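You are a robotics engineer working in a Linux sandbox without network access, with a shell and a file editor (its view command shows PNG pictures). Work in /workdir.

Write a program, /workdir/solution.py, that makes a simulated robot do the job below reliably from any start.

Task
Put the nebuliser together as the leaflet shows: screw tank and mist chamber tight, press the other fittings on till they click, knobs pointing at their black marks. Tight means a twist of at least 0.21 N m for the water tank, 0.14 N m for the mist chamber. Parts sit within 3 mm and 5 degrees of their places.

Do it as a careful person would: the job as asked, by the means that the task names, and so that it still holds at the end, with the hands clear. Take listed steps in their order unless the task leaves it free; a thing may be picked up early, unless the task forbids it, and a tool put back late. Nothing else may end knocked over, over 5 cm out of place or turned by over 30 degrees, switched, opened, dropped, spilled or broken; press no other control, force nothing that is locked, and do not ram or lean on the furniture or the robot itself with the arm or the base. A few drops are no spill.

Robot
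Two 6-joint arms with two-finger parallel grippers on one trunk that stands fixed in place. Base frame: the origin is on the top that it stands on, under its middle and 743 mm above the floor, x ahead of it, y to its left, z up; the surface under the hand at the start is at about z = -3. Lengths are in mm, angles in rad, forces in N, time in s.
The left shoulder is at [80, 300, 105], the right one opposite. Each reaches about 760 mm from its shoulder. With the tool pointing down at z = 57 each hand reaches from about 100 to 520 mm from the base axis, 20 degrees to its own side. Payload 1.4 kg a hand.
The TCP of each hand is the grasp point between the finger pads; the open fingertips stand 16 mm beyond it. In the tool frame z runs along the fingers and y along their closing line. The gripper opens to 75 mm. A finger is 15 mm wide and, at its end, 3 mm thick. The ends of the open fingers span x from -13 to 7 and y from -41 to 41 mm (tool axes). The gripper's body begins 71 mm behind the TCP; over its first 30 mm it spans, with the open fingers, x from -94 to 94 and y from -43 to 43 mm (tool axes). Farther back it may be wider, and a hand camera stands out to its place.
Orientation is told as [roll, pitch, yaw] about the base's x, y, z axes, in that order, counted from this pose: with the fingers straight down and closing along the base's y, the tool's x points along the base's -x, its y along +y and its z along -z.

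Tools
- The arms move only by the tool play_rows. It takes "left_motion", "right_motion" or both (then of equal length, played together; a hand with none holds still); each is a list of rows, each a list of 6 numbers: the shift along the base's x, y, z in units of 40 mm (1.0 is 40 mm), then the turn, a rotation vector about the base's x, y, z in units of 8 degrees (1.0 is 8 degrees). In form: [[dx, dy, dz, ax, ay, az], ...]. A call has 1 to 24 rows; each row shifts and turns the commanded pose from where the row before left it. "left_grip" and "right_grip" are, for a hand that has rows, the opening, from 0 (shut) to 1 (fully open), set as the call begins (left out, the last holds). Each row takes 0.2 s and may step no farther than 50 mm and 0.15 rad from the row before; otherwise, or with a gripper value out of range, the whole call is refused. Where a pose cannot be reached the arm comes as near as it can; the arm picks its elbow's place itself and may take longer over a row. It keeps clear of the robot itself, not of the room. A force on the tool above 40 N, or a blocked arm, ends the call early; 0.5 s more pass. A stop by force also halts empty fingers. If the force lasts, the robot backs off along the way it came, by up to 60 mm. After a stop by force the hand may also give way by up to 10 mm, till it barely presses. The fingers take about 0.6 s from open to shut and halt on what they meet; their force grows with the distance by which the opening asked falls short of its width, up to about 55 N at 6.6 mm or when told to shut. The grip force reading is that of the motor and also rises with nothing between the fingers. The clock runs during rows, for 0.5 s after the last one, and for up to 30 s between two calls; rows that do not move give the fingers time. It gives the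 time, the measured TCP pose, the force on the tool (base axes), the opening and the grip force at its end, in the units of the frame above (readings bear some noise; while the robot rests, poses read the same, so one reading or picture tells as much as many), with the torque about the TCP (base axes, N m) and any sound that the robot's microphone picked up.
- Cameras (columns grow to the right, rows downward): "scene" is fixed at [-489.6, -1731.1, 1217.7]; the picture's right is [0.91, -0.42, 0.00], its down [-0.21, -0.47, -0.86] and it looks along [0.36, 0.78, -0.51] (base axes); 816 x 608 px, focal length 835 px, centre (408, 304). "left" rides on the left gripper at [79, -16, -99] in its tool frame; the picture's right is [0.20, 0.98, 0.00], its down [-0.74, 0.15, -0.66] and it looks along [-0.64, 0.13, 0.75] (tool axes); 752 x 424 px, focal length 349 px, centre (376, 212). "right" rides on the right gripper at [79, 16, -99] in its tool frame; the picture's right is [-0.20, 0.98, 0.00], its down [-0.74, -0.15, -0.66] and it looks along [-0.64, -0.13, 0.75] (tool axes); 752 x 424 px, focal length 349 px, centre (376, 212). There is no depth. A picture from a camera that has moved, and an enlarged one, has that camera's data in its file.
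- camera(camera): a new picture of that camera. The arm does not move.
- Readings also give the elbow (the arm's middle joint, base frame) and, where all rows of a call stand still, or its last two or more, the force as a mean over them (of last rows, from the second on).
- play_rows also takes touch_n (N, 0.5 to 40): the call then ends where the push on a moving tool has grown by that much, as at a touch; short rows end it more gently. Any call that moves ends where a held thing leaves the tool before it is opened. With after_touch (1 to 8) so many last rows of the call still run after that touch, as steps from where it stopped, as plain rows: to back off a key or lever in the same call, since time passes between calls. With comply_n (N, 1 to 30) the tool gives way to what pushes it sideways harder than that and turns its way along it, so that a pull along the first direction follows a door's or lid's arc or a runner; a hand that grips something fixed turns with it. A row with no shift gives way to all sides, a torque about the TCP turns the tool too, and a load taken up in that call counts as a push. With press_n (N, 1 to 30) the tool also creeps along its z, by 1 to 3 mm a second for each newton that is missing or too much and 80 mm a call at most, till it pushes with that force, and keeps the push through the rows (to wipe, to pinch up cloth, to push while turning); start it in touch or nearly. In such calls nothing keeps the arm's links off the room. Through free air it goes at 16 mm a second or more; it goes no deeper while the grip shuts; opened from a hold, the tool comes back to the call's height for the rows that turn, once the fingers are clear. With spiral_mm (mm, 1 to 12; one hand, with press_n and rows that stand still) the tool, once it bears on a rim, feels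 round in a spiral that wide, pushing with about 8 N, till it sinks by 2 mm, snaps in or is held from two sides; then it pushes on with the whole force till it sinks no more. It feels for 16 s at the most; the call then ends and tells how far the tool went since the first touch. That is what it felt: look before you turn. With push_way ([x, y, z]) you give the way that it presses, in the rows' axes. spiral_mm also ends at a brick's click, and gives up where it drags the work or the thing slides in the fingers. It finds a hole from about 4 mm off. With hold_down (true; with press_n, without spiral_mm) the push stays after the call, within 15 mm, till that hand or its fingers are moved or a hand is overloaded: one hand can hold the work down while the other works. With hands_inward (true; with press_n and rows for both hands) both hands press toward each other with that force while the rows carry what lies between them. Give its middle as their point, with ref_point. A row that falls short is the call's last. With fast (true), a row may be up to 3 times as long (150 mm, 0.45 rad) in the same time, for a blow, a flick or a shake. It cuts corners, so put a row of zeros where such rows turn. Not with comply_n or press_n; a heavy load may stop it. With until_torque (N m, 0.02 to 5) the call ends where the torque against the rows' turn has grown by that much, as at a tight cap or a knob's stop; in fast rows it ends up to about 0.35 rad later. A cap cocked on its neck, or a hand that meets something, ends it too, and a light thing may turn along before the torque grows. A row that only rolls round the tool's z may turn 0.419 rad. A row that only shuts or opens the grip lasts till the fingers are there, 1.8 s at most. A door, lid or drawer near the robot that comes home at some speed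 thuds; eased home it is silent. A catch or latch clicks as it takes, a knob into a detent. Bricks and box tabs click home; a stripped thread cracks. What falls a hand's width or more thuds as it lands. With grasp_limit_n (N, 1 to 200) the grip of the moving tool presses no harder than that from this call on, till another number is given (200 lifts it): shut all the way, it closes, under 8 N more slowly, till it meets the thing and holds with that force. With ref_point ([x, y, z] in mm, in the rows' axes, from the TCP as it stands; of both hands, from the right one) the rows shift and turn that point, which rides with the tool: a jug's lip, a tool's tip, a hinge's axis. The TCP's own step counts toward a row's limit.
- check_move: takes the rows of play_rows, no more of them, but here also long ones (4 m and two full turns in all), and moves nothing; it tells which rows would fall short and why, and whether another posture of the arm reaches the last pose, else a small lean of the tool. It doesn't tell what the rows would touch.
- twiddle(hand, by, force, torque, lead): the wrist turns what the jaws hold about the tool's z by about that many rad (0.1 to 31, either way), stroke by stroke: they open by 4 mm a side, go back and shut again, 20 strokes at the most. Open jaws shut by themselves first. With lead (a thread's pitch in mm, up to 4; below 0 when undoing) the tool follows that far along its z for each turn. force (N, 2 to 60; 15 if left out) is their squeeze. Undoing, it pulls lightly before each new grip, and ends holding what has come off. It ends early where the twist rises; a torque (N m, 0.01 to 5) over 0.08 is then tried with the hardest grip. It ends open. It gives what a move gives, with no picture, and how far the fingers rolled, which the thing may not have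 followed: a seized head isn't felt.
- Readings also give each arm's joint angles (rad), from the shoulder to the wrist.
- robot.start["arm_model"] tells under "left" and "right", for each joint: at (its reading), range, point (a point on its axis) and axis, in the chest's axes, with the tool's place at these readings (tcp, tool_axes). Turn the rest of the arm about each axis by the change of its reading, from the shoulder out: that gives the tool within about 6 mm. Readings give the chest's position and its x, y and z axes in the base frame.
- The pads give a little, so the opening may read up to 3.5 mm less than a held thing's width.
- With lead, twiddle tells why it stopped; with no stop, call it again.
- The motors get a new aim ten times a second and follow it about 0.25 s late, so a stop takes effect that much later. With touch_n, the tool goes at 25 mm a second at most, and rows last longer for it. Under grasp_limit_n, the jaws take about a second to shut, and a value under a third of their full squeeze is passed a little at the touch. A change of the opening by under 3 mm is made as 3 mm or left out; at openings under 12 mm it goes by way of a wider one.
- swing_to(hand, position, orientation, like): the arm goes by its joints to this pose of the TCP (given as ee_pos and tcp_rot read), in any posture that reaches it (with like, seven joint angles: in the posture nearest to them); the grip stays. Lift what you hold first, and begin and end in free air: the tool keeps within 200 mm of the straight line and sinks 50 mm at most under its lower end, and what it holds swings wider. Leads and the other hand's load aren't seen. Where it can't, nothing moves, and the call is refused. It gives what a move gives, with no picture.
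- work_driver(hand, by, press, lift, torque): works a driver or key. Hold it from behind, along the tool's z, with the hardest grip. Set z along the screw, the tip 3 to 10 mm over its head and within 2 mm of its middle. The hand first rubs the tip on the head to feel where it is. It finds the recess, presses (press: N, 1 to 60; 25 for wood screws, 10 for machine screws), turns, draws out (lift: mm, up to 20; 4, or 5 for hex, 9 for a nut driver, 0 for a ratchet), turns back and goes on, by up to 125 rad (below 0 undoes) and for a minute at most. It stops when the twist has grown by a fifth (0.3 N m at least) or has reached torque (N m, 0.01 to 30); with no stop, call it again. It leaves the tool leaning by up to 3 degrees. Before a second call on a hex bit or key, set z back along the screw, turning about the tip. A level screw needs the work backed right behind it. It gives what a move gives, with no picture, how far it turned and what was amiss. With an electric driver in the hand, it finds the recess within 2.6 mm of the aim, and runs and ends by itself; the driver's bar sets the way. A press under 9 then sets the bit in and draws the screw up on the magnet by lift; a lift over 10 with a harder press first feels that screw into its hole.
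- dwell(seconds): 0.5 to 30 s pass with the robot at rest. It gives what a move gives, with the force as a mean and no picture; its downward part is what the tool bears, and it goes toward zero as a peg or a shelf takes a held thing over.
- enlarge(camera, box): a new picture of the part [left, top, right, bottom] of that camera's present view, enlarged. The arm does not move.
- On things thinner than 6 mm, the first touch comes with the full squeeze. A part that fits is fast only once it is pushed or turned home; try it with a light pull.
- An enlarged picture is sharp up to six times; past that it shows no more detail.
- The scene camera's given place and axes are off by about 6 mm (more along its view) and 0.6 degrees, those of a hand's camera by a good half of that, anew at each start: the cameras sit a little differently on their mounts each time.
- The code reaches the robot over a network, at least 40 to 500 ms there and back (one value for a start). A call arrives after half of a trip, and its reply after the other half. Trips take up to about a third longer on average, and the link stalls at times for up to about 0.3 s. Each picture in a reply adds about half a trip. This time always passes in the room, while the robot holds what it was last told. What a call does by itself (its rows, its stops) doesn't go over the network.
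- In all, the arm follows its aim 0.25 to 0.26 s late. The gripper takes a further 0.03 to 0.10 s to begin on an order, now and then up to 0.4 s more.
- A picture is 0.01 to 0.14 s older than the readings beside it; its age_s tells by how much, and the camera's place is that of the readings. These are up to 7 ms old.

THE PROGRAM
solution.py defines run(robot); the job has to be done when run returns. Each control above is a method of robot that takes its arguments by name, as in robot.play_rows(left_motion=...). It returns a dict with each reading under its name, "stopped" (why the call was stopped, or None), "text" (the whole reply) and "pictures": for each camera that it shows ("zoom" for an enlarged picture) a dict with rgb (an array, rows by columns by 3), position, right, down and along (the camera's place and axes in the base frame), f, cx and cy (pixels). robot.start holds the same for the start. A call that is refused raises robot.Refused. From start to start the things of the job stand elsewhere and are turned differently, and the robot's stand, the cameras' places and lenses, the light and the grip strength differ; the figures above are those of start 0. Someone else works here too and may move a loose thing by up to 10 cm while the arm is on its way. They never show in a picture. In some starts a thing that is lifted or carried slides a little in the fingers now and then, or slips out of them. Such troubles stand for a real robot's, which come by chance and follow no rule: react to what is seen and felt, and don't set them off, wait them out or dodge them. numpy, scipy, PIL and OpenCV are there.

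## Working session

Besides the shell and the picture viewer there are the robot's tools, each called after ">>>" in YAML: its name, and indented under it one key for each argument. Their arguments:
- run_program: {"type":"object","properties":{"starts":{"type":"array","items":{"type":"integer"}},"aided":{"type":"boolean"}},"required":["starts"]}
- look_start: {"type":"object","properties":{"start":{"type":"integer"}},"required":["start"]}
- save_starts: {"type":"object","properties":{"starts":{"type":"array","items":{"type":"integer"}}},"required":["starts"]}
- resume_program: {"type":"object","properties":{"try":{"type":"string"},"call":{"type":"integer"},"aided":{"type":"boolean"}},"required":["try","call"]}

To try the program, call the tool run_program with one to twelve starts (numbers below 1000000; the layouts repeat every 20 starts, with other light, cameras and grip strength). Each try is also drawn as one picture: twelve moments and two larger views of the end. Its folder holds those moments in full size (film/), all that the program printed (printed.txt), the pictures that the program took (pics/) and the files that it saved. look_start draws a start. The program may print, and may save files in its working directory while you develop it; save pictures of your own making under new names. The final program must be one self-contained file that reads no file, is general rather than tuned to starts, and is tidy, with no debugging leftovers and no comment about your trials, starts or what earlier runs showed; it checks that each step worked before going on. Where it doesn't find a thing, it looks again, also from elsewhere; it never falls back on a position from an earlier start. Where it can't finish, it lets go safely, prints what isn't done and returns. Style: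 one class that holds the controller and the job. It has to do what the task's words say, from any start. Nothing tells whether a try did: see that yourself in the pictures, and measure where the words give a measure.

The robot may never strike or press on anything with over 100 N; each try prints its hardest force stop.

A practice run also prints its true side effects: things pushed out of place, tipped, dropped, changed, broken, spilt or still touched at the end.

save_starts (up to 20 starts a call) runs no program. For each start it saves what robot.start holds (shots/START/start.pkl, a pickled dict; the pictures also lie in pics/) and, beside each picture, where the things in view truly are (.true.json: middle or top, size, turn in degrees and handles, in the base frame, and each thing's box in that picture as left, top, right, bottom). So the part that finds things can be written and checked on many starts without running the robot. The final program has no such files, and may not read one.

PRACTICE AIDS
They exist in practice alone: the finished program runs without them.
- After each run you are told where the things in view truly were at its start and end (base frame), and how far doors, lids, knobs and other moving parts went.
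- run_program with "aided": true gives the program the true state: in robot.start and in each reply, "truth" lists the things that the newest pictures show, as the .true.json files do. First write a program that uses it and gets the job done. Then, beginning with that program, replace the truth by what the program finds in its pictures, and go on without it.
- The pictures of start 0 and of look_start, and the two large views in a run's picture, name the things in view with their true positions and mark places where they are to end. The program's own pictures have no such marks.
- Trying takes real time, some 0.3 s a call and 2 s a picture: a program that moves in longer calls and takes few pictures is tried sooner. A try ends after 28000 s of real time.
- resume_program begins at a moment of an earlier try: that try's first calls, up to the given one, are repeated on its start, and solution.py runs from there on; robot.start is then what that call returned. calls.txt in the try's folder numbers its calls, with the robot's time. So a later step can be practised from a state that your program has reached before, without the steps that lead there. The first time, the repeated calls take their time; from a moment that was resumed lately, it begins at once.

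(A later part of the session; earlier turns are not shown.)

```bash
cd /workdir && wc -l src/*.py dev/*.py && cat src/a_geometry.py src/b_shapes.py
```

```text
   145 src/a_geometry.py
    93 src/b_shapes.py
   240 src/c_vision.py
   153 src/d_arm.py
    44 src/e_parts.py
   193 src/f_belief.py
   147 src/g_motion.py
   130 src/h_job.py
  1145 dev/_all.py
    57 dev/calib.py
    36 dev/core.py
    20 dev/exp.py
    14 dev/full.py
    66 dev/harness.py
    13 dev/leaf.py
     5 dev/plays.py
     9 dev/rep.py
    91 dev/rig.py
    24 dev/see.py
     8 dev/t_fing.py
    14 dev/t_id.py
    12 dev/t_ik.py
    46 dev/t_kin.py
    30 dev/t_kin2.py
    20 dev/t_lens.py
    35 dev/t_parts.py
    12 dev/t_res.py
    16 dev/t_side.py
    18 dev/t_stiff.py
    30 dev/t_tmp.py
    32 dev/t_unit.py
    30 dev/util.py
  2928 total
"""Assembles the nebuliser with two arms, guided by fitting its parts' shapes to the pictures.

Lengths are in mm and angles in rad. A pose is a 4x4 matrix.
"""
from itertools import product
from types import SimpleNamespace

import cv2
import numpy as np
from scipy.spatial import cKDTree
from scipy.spatial.transform import Rotation

# ---------------------------------------------------------------- geometry

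UP = np.array([0.0, 0.0, 1.0])
FINGERS_DOWN = np.diag([-1.0, 1.0, -1.0])
norm = np.linalg.norm


def rot(vector):
    return cv2.Rodrigues(np.array(vector, float))[0]


def rot_z(angle):
    return rot([0, 0, angle])


def turn_of(matrix):
    return Rotation.from_matrix(matrix).as_rotvec()


def pose(place=(0, 0, 0), axes=None):
    result = np.eye(4)
    result[:3, 3] = place
    if axes is not None:
        result[:3, :3] = axes
    return result


def nudge(six):
    """The pose given by a shift and a rotation vector."""
    return pose(six[:3], rot(six[3:]))


def inverse(frame):
    return np.linalg.inv(frame)


def apply(frame, points):
    return np.asarray(points, float) @ frame[:3, :3].T + frame[:3, 3]


def wrap(angle):
    return (angle + np.pi) % (2 * np.pi) - np.pi


def unit_length(vectors):
    return vectors / np.maximum(norm(vectors, axis=-1, keepdims=True), 1e-9)


def spread(counts):
    """For groups of the given sizes: each member's group and its rank in it."""
    group = np.repeat(np.arange(len(counts)), counts)
    return group, np.arange(len(group)) - (np.cumsum(counts) - counts)[group]


# ---------------------------------------------------------------- shapes

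PAINTS = {
    "ground": (95, 95, 99), "white": (150, 150, 150), "grey": (105, 107, 112), "steel": (75, 76, 79),
    "black": (26, 26, 27), "finger": (38, 38, 38), "clear": (112, 114, 120), "navy": (24, 34, 64),
    "water": (58, 82, 118), "green": (30, 84, 46), "red": (112, 24, 26), "blue": (30, 62, 114),
    "yellow": (140, 116, 50), "orange": (145, 72, 20), "teal": (26, 88, 98), "label": (96, 70, 14),
}
PAINT = {name: index for index, name in enumerate(PAINTS)}


def skin(rings, paints, closed=False):
    """The surface over a stack of outlines; a paint holds from its outline to the next."""
    rings = np.array(rings, float)
    count, size = rings.shape[:2]
    here = np.arange(count * size).reshape(count, size)
    ahead = np.roll(here, -1, axis=1)
    points = rings.reshape(-1, 3)
    faces = np.stack([here[:-1], ahead[:-1], ahead[1:], here[1:]], -1).reshape(-1, 4)
    corner = points[faces]
    normals = unit_length(np.cross(corner[:, 2] - corner[:, 0], corner[:, 3] - corner[:, 1]))
    paint = np.repeat([PAINT[name] for name in paints[:count - 1]], size)
    face = here[:-1]
    around = np.stack([here, ahead, np.vstack([face[:1], face]), np.vstack([face, face[-1:]])], -1)
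    along = np.stack([face, here[1:], face, np.roll(face, 1, axis=1)], -1)
    edges = np.vstack([around[:count - closed].reshape(-1, 4), along.reshape(-1, 4)])
    real = norm(normals, axis=1) > 0.5
    edges = edges[(norm(points[edges[:, 0]] - points[edges[:, 1]], axis=1) > 1e-6) & real[edges[:, 2:]].all(1)]
    one, other = edges[:, 2], edges[:, 3]
    sharp = (one == other) | (paint[one] != paint[other]) | ((normals[one] * normals[other]).sum(1) < 0.85)
    return SimpleNamespace(points=points, faces=faces, normals=normals, paint=paint, edges=edges, sharp=sharp)


def join(*meshes):
    first_point = np.cumsum([0] + [len(mesh.points) for mesh in meshes])
    first_face = np.cumsum([0] + [len(mesh.faces) for mesh in meshes])
    whole = SimpleNamespace(**{key: np.concatenate([getattr(mesh, key) for mesh in meshes])
                               for key in ("points", "normals", "paint", "sharp")})
    whole.faces = np.vstack([mesh.faces + p for mesh, p in zip(meshes, first_point)])
    whole.edges = np.vstack([mesh.edges + [p, p, f, f] for mesh, p, f in zip(meshes, first_point, first_face)])
    return whole


def turned(paint, profile, at=(0, 0), sides=48):
    """A round body from (radius, height) pairs that run up its outside and down its inside."""
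    angle = np.arange(sides) * 2 * np.pi / sides
    rings = [np.c_[at[0] + r * np.cos(angle), at[1] + r * np.sin(angle), np.full(sides, z)] for r, z in profile]
    return skin(rings, [paint] * len(profile) if isinstance(paint, str) else paint)


def boxy(paint, core, profile, at=(0, 0), steps=7):
    """A profile led round a rectangle of half sides `core`; one step gives square corners."""
    arc = np.linspace(0, np.pi / 2, steps)
    quarter = np.c_[np.cos(arc), np.sin(arc)] if steps > 1 else np.ones((1, 2))
    signs = np.repeat([(1, 1), (-1, 1), (-1, -1), (1, -1)], steps, axis=0)
    outward = signs * np.vstack([quarter, quarter[::-1]] * 2)
    rings = [np.c_[at + signs * core + r * outward, np.full(len(signs), z)] for r, z in profile]
    return skin(rings, [paint] * len(profile) if isinstance(paint, str) else paint)


def patch(paint, outline):
    """A flat strip, its outline given anticlockwise."""
    outline = np.array(outline, float)
    return skin([outline, (outline + outline[::-1]) / 2], [paint], closed=True)


def plain(mesh):
    """The same surface without edges to look for."""
    mesh.edges, mesh.sharp = mesh.edges[:0], mesh.sharp[:0]
    return mesh


def block(paint, core, profile):
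    """A boxy body with a flat top."""
    sides = boxy(paint, core, profile)
    rim = sides.points.reshape(len(profile), -1, 3)[-1]
    return join(sides, plain(patch(paint if isinstance(paint, str) else paint[-1], rim)))


def unit_shape():
    deck, socket, well, bay = 50, (-64, 0), (12, 30), (76, 30)
    pieces = [
        block(["navy", "white", "white"], (92.98, 45.98), [(21.74, 3.87), (22.06, 14.01), (22.06, 44.74), (18.06, deck)]),
        turned("navy", [(32.79, deck), (32.79, 61.55), (30.93, 61.55), (28.62, 58.01), (28.62, deck)], socket),
        turned("steel", [(10.94, deck + 1e-1), (0, deck + 1e-1)], socket, 32),
        turned("navy", [(18.12, deck), (18.12, 63.16), (16.0, 63.16), (14.74, 61.1), (14.74, deck)], well),
        boxy("navy", (25.43, 13.37), [(3.43, deck), (3.43, 67.37), (1.59, 67.37), (0, 64.78), (0, deck)], bay, 1)]
    sweep = np.linspace(-0.68, 1.16, 12)
    for x, paint in ((12, "orange"), (76, "teal")):
        middle = np.array([x, -34, deck + 1e-1])
        arc = np.c_[np.cos(sweep), np.sin(sweep), 0 * sweep]
        pieces += [turned("grey", [(3.95, deck), (3.95, 61.38), (0, 61.38)], middle[:2], 16),
                   patch(paint, middle + np.vstack([20.23 * arc, 17.3 * arc[::-1]])),
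                   patch("black", middle + [(-3.47, 23.99, 0), (0, 16.14, 0), (3.47, 23.99, 0)])]
    return join(*pieces)


def tank_shape():
    return turned("water", [(26, 0), (28.06, 3.1), (28.06, 31.9), (25.9, 32.1), (25.9, 40.8), (24.2, 41.7),
                            (22.9, 40.8), (22.9, 3.5), (0, 3.5)])


def cup_shape():
    return turned("green", [(17.28, 0), (22.26, 20.96), (22.26, 26.3), (25.7, 26.3), (25.7, 27.76), (22.26, 27.76),
                            (22.26, 38), (20.27, 38), (19.14, 35.94), (19.14, 20.96), (14.96, 3.1), (0, 3.1)])


def baffle_shape():
    return turned("red", [(14.1, 1.0), (14.1, 2.55), (2.85, 2.55), (2.85, 29.9), (15.0, 29.9), (15.0, 31.9),
                          (5.95, 37.3), (5.95, 52.45), (5.0, 54.0), (0, 54.0)], sides=36)


def chamber_shape():
    return turned(["grey", "clear", "clear", "white", "white", "white", "grey", "clear"],
                  [(29.8, 0), (29.8, 15.3), (29.75, 35.65), (11.05, 49.9), (11.05, 61.8), (9.65, 64.0), (7.9, 64.0),
                   (7.9, 49.9), (0, 49.9)])


def filter_shape():
    return turned("yellow", [(12.6, 0), (14, 2.2), (14, 25.64), (12.5, 28), (0, 28)])


def battery_shape():
    label = [(-20, -13, 22.7), (20, -13, 22.7), (20, -13, 43.8), (-20, -13, 43.8)]
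    return join(block("black", (22.5, 10.5), [(1.3, 0), (2.5, 2), (2.5, 48.4), (0.8, 50), (0, 50)]),
                patch("label", np.array(label) - [0, 1e-1, 0]))


def cover_shape():
    rings = [(r, 32) for r in (20.7, 15.1, 13.45, 10.07, 8.38, 5.07, 3.35, 0)]
    return turned(["grey"] * 2 + ["grey", "black"] * 4, [(22, 0), (22, 29.5)] + rings)


def knob_shape(paint):
    pointer = [(-1.3, 1.0, 18.2), (1.3, 1.0, 18.2), (1.3, 12.5, 18.2), (-1.3, 12.5, 18.2)]
    return join(turned(paint, [(14, 0), (14, 15.4), (12.48, 18), (0, 18)]), patch("white", pointer))


def tube_shape():
    return turned("blue", [(14.7, 0), (14.7, 29.3), (11.05, 32.0), (11.05, 42.7), (9.6, 45.0), (7.9, 45.0),
                           (7.9, 0)])


def mouthpiece_shape():
    angle = np.arange(24) * np.pi / 12
    spout = pose([0, 0, 20.83], rot([-0.18, 0, 0]))
    ovals = [apply(spout, np.c_[a * np.cos(angle), np.full(24, -y), b * np.sin(angle)])
             for a, b, y in ((10.98, 8.6, 8), (13.03, 3.9, 36.15), (11.2, 2.57, 36.15), (0, 0, 36.15))]
    return join(turned("white", [(14.7, 0), (14.7, 25.6), (10.68, 31.6), (0, 31.6)]),
                skin(ovals, ["white", "white", "black"]))


def finger_shape(side):
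    """One finger in the tool's frame, its pad at y = 0."""
    cuts = ((-62, 7, -95, 3.86, 26.6), (-55.28, 7, -95, 3.86, 26.6), (-38, 7, -52.98, 2.82, 19.33),
            (-9.92, 7, -28.47, 0.98, 7.54), (16, 7, -4.72, 0, 2.91))
    rings = [[(front, side * inner, z), (front, side * outer, z), (back, side * outer, z),
              (back, side * inner, z)][::side] for z, front, back, inner, outer in cuts]
    return join(skin(rings, ["finger"] * 4), plain(patch("finger", rings[-1])))


SHAPES = {
    "unit": unit_shape(), "water tank": tank_shape(), "dose cup": cup_shape(), "mist baffle": baffle_shape(),
    "mist chamber": chamber_shape(), "air filter": filter_shape(), "battery pack": battery_shape(),
    "filter cover": cover_shape(), "timer knob": knob_shape("orange"), "mist knob": knob_shape("teal"),
    "pleated tube": tube_shape(), "mouthpiece": mouthpiece_shape(),
    "finger+": finger_shape(1), "finger-": finger_shape(-1),
    "palm": plain(block("finger", (51, 62), [(1, -90), (1, -62)])),
}
SHAPES["palm"].points[:, 0] -= 44
```

```bash
cd /workdir && cat src/c_vision.py src/d_arm.py src/e_parts.py
```

```text
# ---------------------------------------------------------------- pictures

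EDGE_NOISE = 2.0  # pixels; more than an edge point's scatter, since neighbours err together
GOOD_FIT = 0.36


def looks(rgb):
    """Log brightness and two hue values, the latter the same in light and shade."""
    rgb = np.asarray(rgb, np.float32)
    red, green, blue = rgb[..., 0], rgb[..., 1], rgb[..., 2]
    level = (red + green + blue) / 3 + 8
    return np.stack([np.log(level), (red - green) / level, ((red + green) / 2 - blue) / level], -1)


LOOKS = looks(list(PAINTS.values()))
HUE_SLACK = np.float32([{"ground": 0.2, "clear": 0.2, "navy": 0.16, "black": 0.15}.get(name, 0.1) for name in PAINTS])


def develop(picture):
    """A camera's reply as a view with even brightness and no colour cast."""
    rgb = cv2.GaussianBlur(np.asarray(picture["rgb"], np.float32), (0, 0), 0.6)
    pixels = rgb[::6, ::6].reshape(-1, 3)
    level = pixels.mean(1)
    light = pixels[level >= np.percentile(level, 60)]
    cast = np.median(light / (light.mean(1, keepdims=True) + 1e-3), axis=0)
    rgb *= (135 / (np.percentile(level, 92) + 1) / np.maximum(cast, 0.2)).astype(np.float32)
    axes = Rotation.from_matrix(np.array([picture["right"], picture["down"], picture["along"]]).T).as_matrix()
    return SimpleNamespace(rgb=rgb, f=float(picture["f"]), centre=np.array([picture["cx"], picture["cy"]]) - 0.5,
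                           told=pose(picture["position"], axes))


def shrunk(view, factor):
    if factor <= 1:
        return view
    rows, columns = (size // factor for size in view.rgb.shape[:2])
    rgb = cv2.resize(view.rgb[:rows * factor, :columns * factor], (columns, rows), interpolation=cv2.INTER_AREA)
    return SimpleNamespace(rgb=rgb, f=view.f / factor, centre=(view.centre + 0.5) / factor - 0.5)


def project(view, points):
    return view.centre + view.f * points[..., :2] / np.maximum(points[..., 2:], 1)


def inside(view, pixels, margin=0):
    return ((pixels >= margin) & (pixels <= np.array(view.rgb.shape[1::-1]) - 1 - margin)).all(-1)


def sample(image, pixels):
    """The image's values at a table of pixels."""
    return cv2.remap(image, pixels.astype(np.float32), None, cv2.INTER_LINEAR, borderMode=cv2.BORDER_REPLICATE)


def stage(view, meshes, frames):
    """The faces that look toward the camera, of meshes posed in the camera's frame."""
    corners, planes, paints, owners, bodies = [], [], [], [], []
    for index, (mesh, frame) in enumerate(zip(meshes, frames)):
        points, normals = apply(frame, mesh.points), mesh.normals @ frame[:3, :3].T
        offset = (normals * points[mesh.faces[:, 0]]).sum(1)
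        front = offset < -1e-6
        shown = front & (points[mesh.faces, 2].min(1) > 8)
        corners.append(project(view, points)[mesh.faces[shown]])
        planes.append(normals[shown] / offset[shown, None])
        paints.append(mesh.paint[shown])
        owners.append(np.full(shown.sum(), index))
        bodies.append((points, front))
    return SimpleNamespace(corners=np.concatenate(corners), planes=np.concatenate(planes), bodies=bodies,
                           paint=np.concatenate(paints + [[0]]), owner=np.concatenate(owners + [[-1]]))


def first_hit(view, scene, pixels):
    """The nearest face (-1 for none) and its depth at each pixel."""
    low, high = scene.corners.min(1), scene.corners.max(1)
    order = np.argsort(pixels[:, 0])
    columns, rows = pixels[order].T
    begin = np.searchsorted(columns, low[:, 0])
    face, rank = spread(np.searchsorted(columns, high[:, 0]) - begin)
    ray = begin[face] + rank
    near = (rows[ray] >= low[face, 1]) & (rows[ray] <= high[face, 1])
    face, ray = face[near], order[ray[near]]
    arms = scene.corners[face] - pixels[ray, None]
    ahead = np.roll(arms, -1, axis=1)
    within = (arms[..., 0] * ahead[..., 1] - arms[..., 1] * ahead[..., 0] <= 1e-6).all(1)
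    face, ray = face[within], ray[within]
    plane = scene.planes[face]
    depth = 1 / np.maximum((plane[:, :2] * (pixels[ray] - view.centre)).sum(1) / view.f + plane[:, 2], 1e-6)
    back_to_front = np.argsort(-depth)
    nearest, distance = np.full(len(pixels), -1), np.full(len(pixels), np.inf)
    nearest[ray[back_to_front]], distance[ray[back_to_front]] = face[back_to_front], depth[back_to_front]
    return nearest, distance


def visible_edges(view, meshes, frames, wanted, gap):
    """Points every `gap` pixels on the edges that the wanted meshes show, with the paint on both sides."""
    scene = stage(view, meshes, frames)
    found = []
    for index in wanted:
        mesh, (points, front) = meshes[index], scene.bodies[index]
        one, other = front[mesh.edges[:, 2]], front[mesh.edges[:, 3]]
        drawn = ((one != other) | (mesh.sharp & one)) & (points[mesh.edges[:, :2], 2].min(1) > 15)
        edges = mesh.edges[drawn]
        run = project(view, points[edges[:, 1]]) - project(view, points[edges[:, 0]])
        length = norm(run, axis=1)
        ends = np.cumsum(length)
        marks = np.arange(gap / 2, length.sum() - 1e-6, gap)
        edge = np.searchsorted(ends, marks)
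        share = ((ends[edge] - marks) / length[edge])[:, None]
        local = share * mesh.points[edges[edge, 0]] + (1 - share) * mesh.points[edges[edge, 1]]
        found.append((np.full(len(edge), index), local, apply(frames[index], local),
                      unit_length(run[edge, ::-1] * [1, -1]), (one != other)[drawn][edge],
                      (edges[edge, 2] == edges[edge, 3]) | (mesh.paint[edges[edge, 2]] != mesh.paint[edges[edge, 3]]), edges[edge, :2], share))
    body, local, point, normal, outline, painted, ends, share = (np.concatenate(column) for column in zip(*found))
    pixel = project(view, point)
    keep = np.flatnonzero(inside(view, pixel, 3))
    probes = pixel[keep] + np.array([0, -1.5, 1.5])[:, None, None] * normal[keep]
    face, depth = (value.reshape(3, -1) for value in first_hit(view, scene, probes.reshape(-1, 2)))
    seen = depth[0] > point[keep, 2] - 0.6
    keep, paint = keep[seen], scene.paint[face[1:, seen]]
    bold = (paint[0] != paint[1]) & (outline[keep] | painted[keep])
    if bold.any():
        clear = bold | (cKDTree(pixel[keep[bold]]).query(pixel[keep])[0] > 4.5)
        keep, paint = keep[clear], paint[:, clear]
    return SimpleNamespace(body=body[keep], local=local[keep], point=point[keep], pixel=pixel[keep],
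                           normal=normal[keep], outline=outline[keep], paint=paint,
                           ends=ends[keep], share=share[keep])


def hue_match(seen, paint):
    """How well (0 to 1) a hue suits a paint, which may look paler or deeper than it is."""
    red, yellow = LOOKS[paint, 1], LOOKS[paint, 2]
    depth = np.clip((seen[..., 1] * red + seen[..., 2] * yellow) / (red ** 2 + yellow ** 2 + 1e-6), 0.45, 1.4)
    miss = (seen[..., 1] - depth * red) ** 2 + (seen[..., 2] - depth * yellow) ** 2
    slack = HUE_SLACK[paint] + 0.22 * depth * np.hypot(red, yellow)
    return 1 / (1 + (miss / (2 * slack ** 2)) ** 2)


def edge_match(before, after, paint):
    """How well (0 to 1) the looks on the two sides of edges suit their paints."""
    first, second = paint[0][:, None], paint[1][:, None]
    step, wanted = after - before, LOOKS[second] - LOOKS[first]
    hue = np.hypot(wanted[..., 1], wanted[..., 2])
    by_hue, by_light = hue > 0.3, abs(wanted[..., 0]) > 0.75
    hue_step = (step[..., 1] * wanted[..., 1] + step[..., 2] * wanted[..., 2]) * (by_hue / (hue ** 2 + 1e-6))
    light_step = step[..., 0] * (by_light / (wanted[..., 0] + 1e-6))
    right_way = np.where(by_hue | by_light, np.clip(3 * np.maximum(hue_step, light_step), 0.04, 1), 0.6)
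    return right_way * (0.1 + 0.9 * hue_match(before, first)) * (0.1 + 0.9 * hue_match(after, second))


def edge_scores(image, pixels, normals, paint):
    """How much the image of looks has the expected edge at each of a table of pixels."""
    before, after = sample(image, pixels - 1.2 * normals), sample(image, pixels + 1.2 * normals)
    step = after - before
    contrast = step[..., 0] ** 2 + step[..., 1] ** 2 + step[..., 2] ** 2
    return edge_match(before, after, paint) * contrast / (contrast + 0.01)


def find_edges(view, edges, reach):
    """The likeliest places of each edge point along its normal: offsets and their weights."""
    offsets = np.arange(-reach - 3, reach + 4)
    line = edges.pixel[:, None] + offsets[:, None] * edges.normal[:, None]
    tangent = edges.normal[:, None, ::-1] * [1, -1]
    profile = sum(sample(view.rgb, line + side * tangent) for side in (-1.3, 0, 1.3)) / 3
    slope = norm(profile[:, 2:] - profile[:, :-2], axis=2)
    left, middle, right = slope[:, 1:-3], slope[:, 2:-2], slope[:, 3:-1]
    peak = (middle >= left) & (middle > right)
    place = offsets[3:-3] + np.clip((right - left) / (2 * (2 * middle - left - right) + 1e-6), -0.5, 0.5)
    seen = looks(profile)
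    weight = peak * edge_match(seen[:, 1:-5], seen[:, 5:-1], edges.paint) * middle ** 2 / (middle ** 2 + 100)
    best = np.argsort(-weight, axis=1)[:, :4]
    return np.take_along_axis(place, best, 1), np.take_along_axis(weight, best, 1)


def edge_slopes(view, edges, slopes, directions):
    """Pixels that each edge point goes along its direction for a unit change of each unknown."""
    x, y, z = edges.point.T
    pull = np.c_[directions, -(directions[:, 0] * x + directions[:, 1] * y) / z] * (view.f / z)[:, None]
    lever = (pull[:, :, None] * np.c_[edges.local, np.ones(len(z))][:, None]).reshape(-1, 12)
    result = np.zeros((len(z), slopes.shape[0]))
    for body in np.unique(edges.body):
        own = edges.body == body
        result[own] = lever[own] @ slopes[:, body, :3].reshape(-1, 12).T
    return result


def search_edges(view, edges, slopes):
    """The likeliest unknowns, by trying all shifts of the edges and their two largest changes of shape."""
    count = len(edges.body)
    flow = np.stack([edge_slopes(view, edges, slopes, np.tile(way, (count, 1))) for way in np.eye(2)], 1)
    drift = flow.mean(0)
    steer = drift.T @ np.linalg.inv(drift @ drift.T + 0.01 * np.eye(2))
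    across = np.einsum("nk,nku->nu", edges.normal, flow) @ (np.eye(len(steer)) - steer @ drift)
    _, sizes, modes = np.linalg.svd(across / np.sqrt(count), full_matrices=False)
    grids = [np.linspace(-2.4, 2.4, 2 * min(int(size * 1.3 + 0.3), 4) + 1) if size > 0.55 else [0] for size in sizes[:2]]
    reach = np.minimum(3.5 * norm(drift, axis=1) + 2, 24).astype(int)
    shifts = np.stack(np.meshgrid(*(np.arange(-r, r + 1) for r in reach)), -1).astype(np.float32)
    some = np.linspace(0, count - 1, min(count, 170)).astype(int)
    image, normals = looks(view.rgb), edges.normal[some, None].astype(np.float32)
    best = (-np.inf, None)
    for amounts in product(*grids):
        shape = np.array(amounts) @ modes[:len(amounts)]
        pixels = (edges.pixel + flow @ shape)[some, None].astype(np.float32) + shifts.reshape(-1, 2)
        score = edge_scores(image, pixels, normals, edges.paint[:, some]).mean(0).reshape(shifts.shape[:2])
        guesses = shape + shifts.reshape(-1, 2) @ steer.T
        score = cv2.GaussianBlur(score, (0, 0), 0.6).ravel() - 0.002 * (guesses ** 2).sum(1)
        if score.max() > best[0]:
            best = (score.max(), guesses[score.argmax()])
    return best[1]


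def fit_edges(view, edges_at, slopes):
    """Fits unknowns of unit variance, from coarse to fine. Gives the quality, the unknowns and their information."""
    guess, prior = np.zeros(len(slopes)), np.eye(len(slopes))
    edges = edges_at(guess, view, 5)
    if len(edges.body) < 8:
        return 0.0, guess, prior, edges
    doubt = np.sqrt((edge_slopes(view, edges, slopes, edges.normal) ** 2).sum(1).mean())
    factor = int(np.clip(min(max(doubt / 3, 2), np.ptp(edges.pixel, axis=0).mean() / 45), 1, 6))
    level = shrunk(view, factor)
    edges = edges_at(guess, level, 1.5)
    if len(edges.body) >= 8:
        guess = search_edges(level, edges, slopes)
    for factor in [factor] + [2] * (factor > 2) + [1, 1]:
        level = shrunk(view, factor)
        edges = edges_at(guess, level, 3 if factor == 1 else 2)
        if len(edges.body) < 8:
            return 0.0, guess, prior, edges
        places, weights = find_edges(level, edges, 5)
        slope, step = edge_slopes(level, edges, slopes, edges.normal), np.zeros(len(guess))
        for blur in (2.0, 1.5, 1.2, 1.0, 0.8, 0.7, 0.7):
            near = weights * np.exp(-0.5 * ((places - (slope @ step)[:, None]) / blur) ** 2)
            total = near.sum(1)
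            aim, trust = (near * places).sum(1) / (total + 1e-9), total / (total + 0.12)
            weighted = slope.T * trust * (factor / EDGE_NOISE) ** 2
            certainty = prior + weighted @ slope
            step = np.linalg.solve(certainty, weighted @ aim - guess)
        guess = guess + step
    edges.W = trust
    telling = np.where(edges.paint[0] != edges.paint[1], 1.0, 0.3)
    return np.average(trust, weights=telling), guess, certainty, edges


# ---------------------------------------------------------------- arms

HANDS = ("left", "right")
JOINTS = [0, 1, 3, 4, 5, 6]
FULL_OPENING = 75.0
STICKING = np.array([0.003, 0.007, 0.007, 0.006, 0.006, 0.005])  # how far a joint trails its command
BACKLASH = np.array([0.002, 0, 0, 0, 0.0015, 0.0006])  # how far a link trails its motor
PLAY = np.array([0.001, 0.001, 0.001, 0.004, 0.002, 0.002])  # what stays unknown of that


def arm_from(start, hand):
    """An arm's kinematics and its camera's mount, as the robot tells them."""
    model = start["arm_model"][hand]
    chest = pose(start["chest position"], Rotation.from_matrix(np.array(start["chest axes"]).T).as_matrix())
    arm = SimpleNamespace(at=np.array(model["at"])[JOINTS], limits=np.array(model["range"])[JOINTS],
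                          points=apply(chest, np.array(model["point"])[JOINTS]),
                          axes=unit_length(np.array(model["axis"])[JOINTS] @ chest[:3, :3].T))
    arm.tool = chest @ pose(model["tcp"], Rotation.from_matrix(np.array(model["tool_axes"]).T).as_matrix())
    arm.limits[2, 0] = 0.5  # the elbow is never stretched out
    arm.twists = np.zeros((6, 4, 4))
    for twist, axis, point in zip(arm.twists, arm.axes, arm.points):
        twist[:3] = np.c_[np.cross(np.eye(3), axis), np.cross(point, axis)]
    arm.squares = arm.twists @ arm.twists
    arm.wrist = arm.points[5] + arm.axes[5] * ((arm.points[4] - arm.points[5]) @ arm.axes[5])
    arm.mount = inverse(arm.tool) @ develop(start["pictures"][hand]).told
    return arm


def hinge(arm, joint, angle):
    angle = np.asarray(angle)[..., None, None]
    return np.eye(4) + np.sin(angle) * arm.twists[joint] + (1 - np.cos(angle)) * arm.squares[joint]


def links(arm, joints):
    """How each link has moved from the model's posture, for one posture or many."""
    steps = hinge(arm, slice(None), joints - arm.at)
    for joint in range(1, 6):
        steps[..., joint, :, :] = steps[..., joint - 1, :, :] @ steps[..., joint, :, :]
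    return steps


def forward(arm, joints):
    return links(arm, joints)[..., 5, :, :] @ arm.tool


def joint_lines(arm, joints):
    """A point on each joint's axis, the axes, and the tool's pose."""
    moved = links(arm, joints)
    axes = (moved[..., :3, :3] @ arm.axes[:, :, None])[..., 0]
    points = (moved[..., :3, :3] @ arm.points[:, :, None])[..., 0] + moved[..., :3, 3]
    return points, axes, moved[..., 5, :, :] @ arm.tool


def jacobian(arm, joints, point):
    points, axes, _ = joint_lines(arm, joints)
    return np.vstack([np.cross(axes, point - points).T, axes.T])


def angle_about(axis, start, end):
    return np.arctan2(np.cross(start, end) @ axis, (start * end).sum(-1) - (start @ axis) * (end @ axis))


def backward(arm, tools):
    """The joint angles for tool poses, NaN where the arm is too short."""
    axes, points = arm.axes, arm.points
    rest = tools @ inverse(arm.tool)
    waist = angle_about(axes[0], arm.wrist - points[0], rest[..., :3, :] @ np.r_[arm.wrist, 1] - points[0])
    rest = hinge(arm, 0, -waist) @ rest
    across = np.cross(axes[1], rest[..., :3, :3] @ axes[5]) * np.sign(np.cross(axes[1], axes[5]) @ axes[4])
    pitch = angle_about(axes[1], axes[4], across)
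    level = hinge(arm, 1, -pitch) @ rest
    swing = angle_about(axes[4], axes[5], level[..., :3, :3] @ axes[5])
    roll = angle_about(axes[5], axes[4], (hinge(arm, 4, -swing) @ level)[..., :3, :3] @ axes[4])
    reach = (rest @ hinge(arm, 5, -roll) @ hinge(arm, 4, -swing))[..., :3, :] @ np.r_[points[3], 1] - points[1]
    upper, fore = points[2] - points[1], points[3] - points[2]
    cosine = ((reach ** 2).sum(-1) - upper @ upper - fore @ fore) / (2 * norm(upper) * norm(fore))
    elbow = np.arccos(np.where(abs(cosine) <= 0.99, cosine, np.nan)) - angle_about(axes[1], upper, fore)
    shoulder = angle_about(axes[1], upper + hinge(arm, 1, elbow)[..., :3, :3] @ fore, reach)
    return arm.at + np.stack([waist, shoulder, elbow, pitch - shoulder - elbow, swing, roll], -1)


def leeway(arm, joints):
    """How far the joint nearest to its end is from it; below zero where a posture can't be taken."""
    return np.nan_to_num(np.minimum(joints - arm.limits[:, 0], arm.limits[:, 1] - joints).min(-1), nan=-1.0)


def hand_balls(arm, opening):
    """Balls (x, y, z, radius in the tool's frame) that cover the fingers, the gripper and its camera."""
    balls = []
    for z in (15, 9, 2, -6, -15, -25, -36, -47, -58):
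        back = np.interp(z, (-54, -46, -38, 16), (-95, -68, -53, -4))
        thick = np.interp(z, (-55, -10, 16), (26, 7.5, 3)) / 2
        for x in np.linspace(7 - thick / 2, back + thick / 2, 3 + int((7 - back) / 16)):
            balls += [(x, side * (opening / 2 + thick), z, thick) for side in (1, -1)]
    balls += [(x, y, -78, 16) for x in (-5, -31, -57, -83) for y in (-33, -11, 11, 33)]
    balls += [(-44, 0, z, 32) for z in (-110, -140, -170)]
    camera = apply(arm.mount, [0, 0, -11])
    balls += [(*camera, 21)] + [(*(camera + share * ([-16, 0, -120] - camera)), 10) for share in (0.3, 0.5, 0.7)]
    return np.array(balls)


def bulk_distance(points, bulk):
    """Distance to the nearest of upright prisms (x, y, core x, core y, radius, bottom, top)."""
    bulk, points = np.asarray(bulk, float), points[..., None, :]
    over = abs(points[..., :2] - bulk[:, :2]) - bulk[:, 2:4]
    side = norm(np.maximum(over, 0), axis=-1) + np.minimum(over.max(-1), 0) - bulk[:, 4]
    end = np.maximum(bulk[:, 5] - points[..., 2], points[..., 2] - bulk[:, 6])
    return (np.hypot(np.maximum(side, 0), np.maximum(end, 0)) + np.minimum(np.maximum(side, end), 0)).min(-1)


def blend(start, end, count):
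    """Poses on the straight way from one to another, without the first."""
    turn = turn_of(end[:3, :3] @ start[:3, :3].T)
    return np.array([pose(start[:3, 3] + share * (end[:3, 3] - start[:3, 3]), rot(share * turn) @ start[:3, :3])
                     for share in np.arange(1, count + 1) / count])


def raised(frame, height):
    return pose(height * UP) @ frame


def placed(frames, points):
    """The points at each of many poses."""
    return points @ np.swapaxes(frames[..., :3, :3], -1, -2) + frames[..., None, :3, 3]


def separation(one, other):
    """How far two poses are apart, a turn counted at a lever of 40 mm."""
    return np.hypot(norm(one[:3, 3] - other[:3, 3]), 40 * norm(turn_of(one[:3, :3] @ other[:3, :3].T)))


def tool_axes(yaw, tilt):
    """Fingers that close level and lean by `tilt` from straight down toward `yaw`."""
    return rot_z(yaw) @ rot([0, -tilt, 0]) @ FINGERS_DOWN


def paced(arm, stops, pace):
    """Postures along the stops, the tool going about `pace` mm from each to the next and less at the ends."""
    fine = np.linspace(0, len(stops) - 1, 8 * len(stops) - 7)
    path = np.array([np.interp(fine, np.arange(len(stops)), column) for column in np.transpose(stops)]).T
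    tools = forward(arm, path)
    turns = norm(np.diff(tools[:, :3, :3], axis=0), axis=(1, 2)) / np.sqrt(2)
    rows = np.r_[0, np.cumsum(np.maximum(norm(np.diff(tools[:, :3, 3], axis=0), axis=1) / pace, turns / 0.1) + 1e-9)]
    count = int(np.ceil(rows[-1] + min(rows[-1], 2)))
    speed = np.minimum(np.minimum(np.arange(count), np.arange(count)[::-1]) + 1, 3)
    marks = np.r_[0, np.cumsum(speed)] * rows[-1] / speed.sum()
    return np.array([np.interp(marks, rows, column) for column in path.T]).T


def other_hand(hand):
    return HANDS[hand == "left"]


# ---------------------------------------------------------------- the job's parts

def part(seat, way, width, hold, bulk, fit="click", keyed=False, twist=0.0, needs=None):
    """seat: its place on the unit; way: how far above that it first meets something; width and hold: the
    breadth and height at which the fingers take it; bulk: the room it takes; twist: the N m that count as
    tight. Lengths are for a unit 230 mm long; the true size is measured at the start."""
    return SimpleNamespace(seat=np.array(seat, float), way=way, width=width, hold=hold, bulk=bulk, fit=fit,
                           keyed=keyed, twist=twist, needs=needs, height=max(prism[6] for prism in bulk))


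def post(radius, bottom, top, x=0, y=0):
    return x, y, 0, 0, radius, bottom, top


PARTS = {  # in the leaflet's order
    "water tank": part((-64, 0, 50), 12, 56, 15, [post(28, 0, 42)], "screw", twist=0.21),
    "dose cup": part((-64, 0, 66), 26, 44.5, 29.5, [post(25.7, 0, 28), post(22.3, 0, 38)], needs="water tank"),
    "mist baffle": part((-64, 0, 69), 35, 12, 39, [post(15, 0, 33), post(6, 0, 54)], needs="dose cup"),
    "mist chamber": part((-64, 0, 82), 41, 59.5, 7, [post(29.8, 0, 37), post(20, 0, 45), post(11, 0, 64)],
                         "screw", twist=0.14, needs="mist baffle"),
    "air filter": part((12, 30, 50), 14, 28, 15.5, [post(14, 0, 28)]),
    "battery pack": part((76, 30, 50), 18, 26, 26, [(0, 0, 22, 10, 3, 0, 50)], keyed=True),
    "filter cover": part((12, 30, 50), 28, 44, 10, [post(22, 0, 32)], needs="air filter"),
    "timer knob": part((12, -34, 51), 11, 28, 3, [post(14, 0, 18)], keyed=True),
    "mist knob": part((76, -34, 51), 11, 28, 3, [post(14, 0, 18)], keyed=True),
    "pleated tube": part((-64, 0, 132), 14, 29.4, 13, [post(14.7, 0, 31), post(11, 0, 45)], needs="mist chamber"),
    "mouthpiece": part((-64, 0, 164), 13, 29.4, 6, [post(14.7, 0, 32.5), (0, -20, 11, 14, 2, 15, 32)],
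                       keyed=True, needs="pleated tube"),
}
UNIT_BULK = [(0, 0, 93, 46, 22, 0, 50), post(33, 0, 62, -64), post(18, 0, 64, 12, 30), (76, 30, 28, 16, 1, 0, 68),
             post(4, 0, 62, 12, -34), post(4, 0, 62, 76, -34)]
TRAY_FLOOR, TRAY_RIM = 3.9, 17
TIP = 17.4  # from the TCP down to the tips of leaning fingers
YAWS, TILTS = np.radians(np.arange(0, 360, 7.5)), np.radians(np.arange(5, 51, 5))
GRASP_AXES = np.array([[pose(axes=tool_axes(yaw, tilt)) for tilt in TILTS] for yaw in YAWS])
LOOSE_HEIGHT = 72  # nothing that lies about is taller
FINGERS = ("finger+", "finger-")
GAZE = np.array([0, -0.2, 0.98])  # the direction in which a hand's camera sees past the fingers


class Setback(Exception):
    """A step didn't work."""
```

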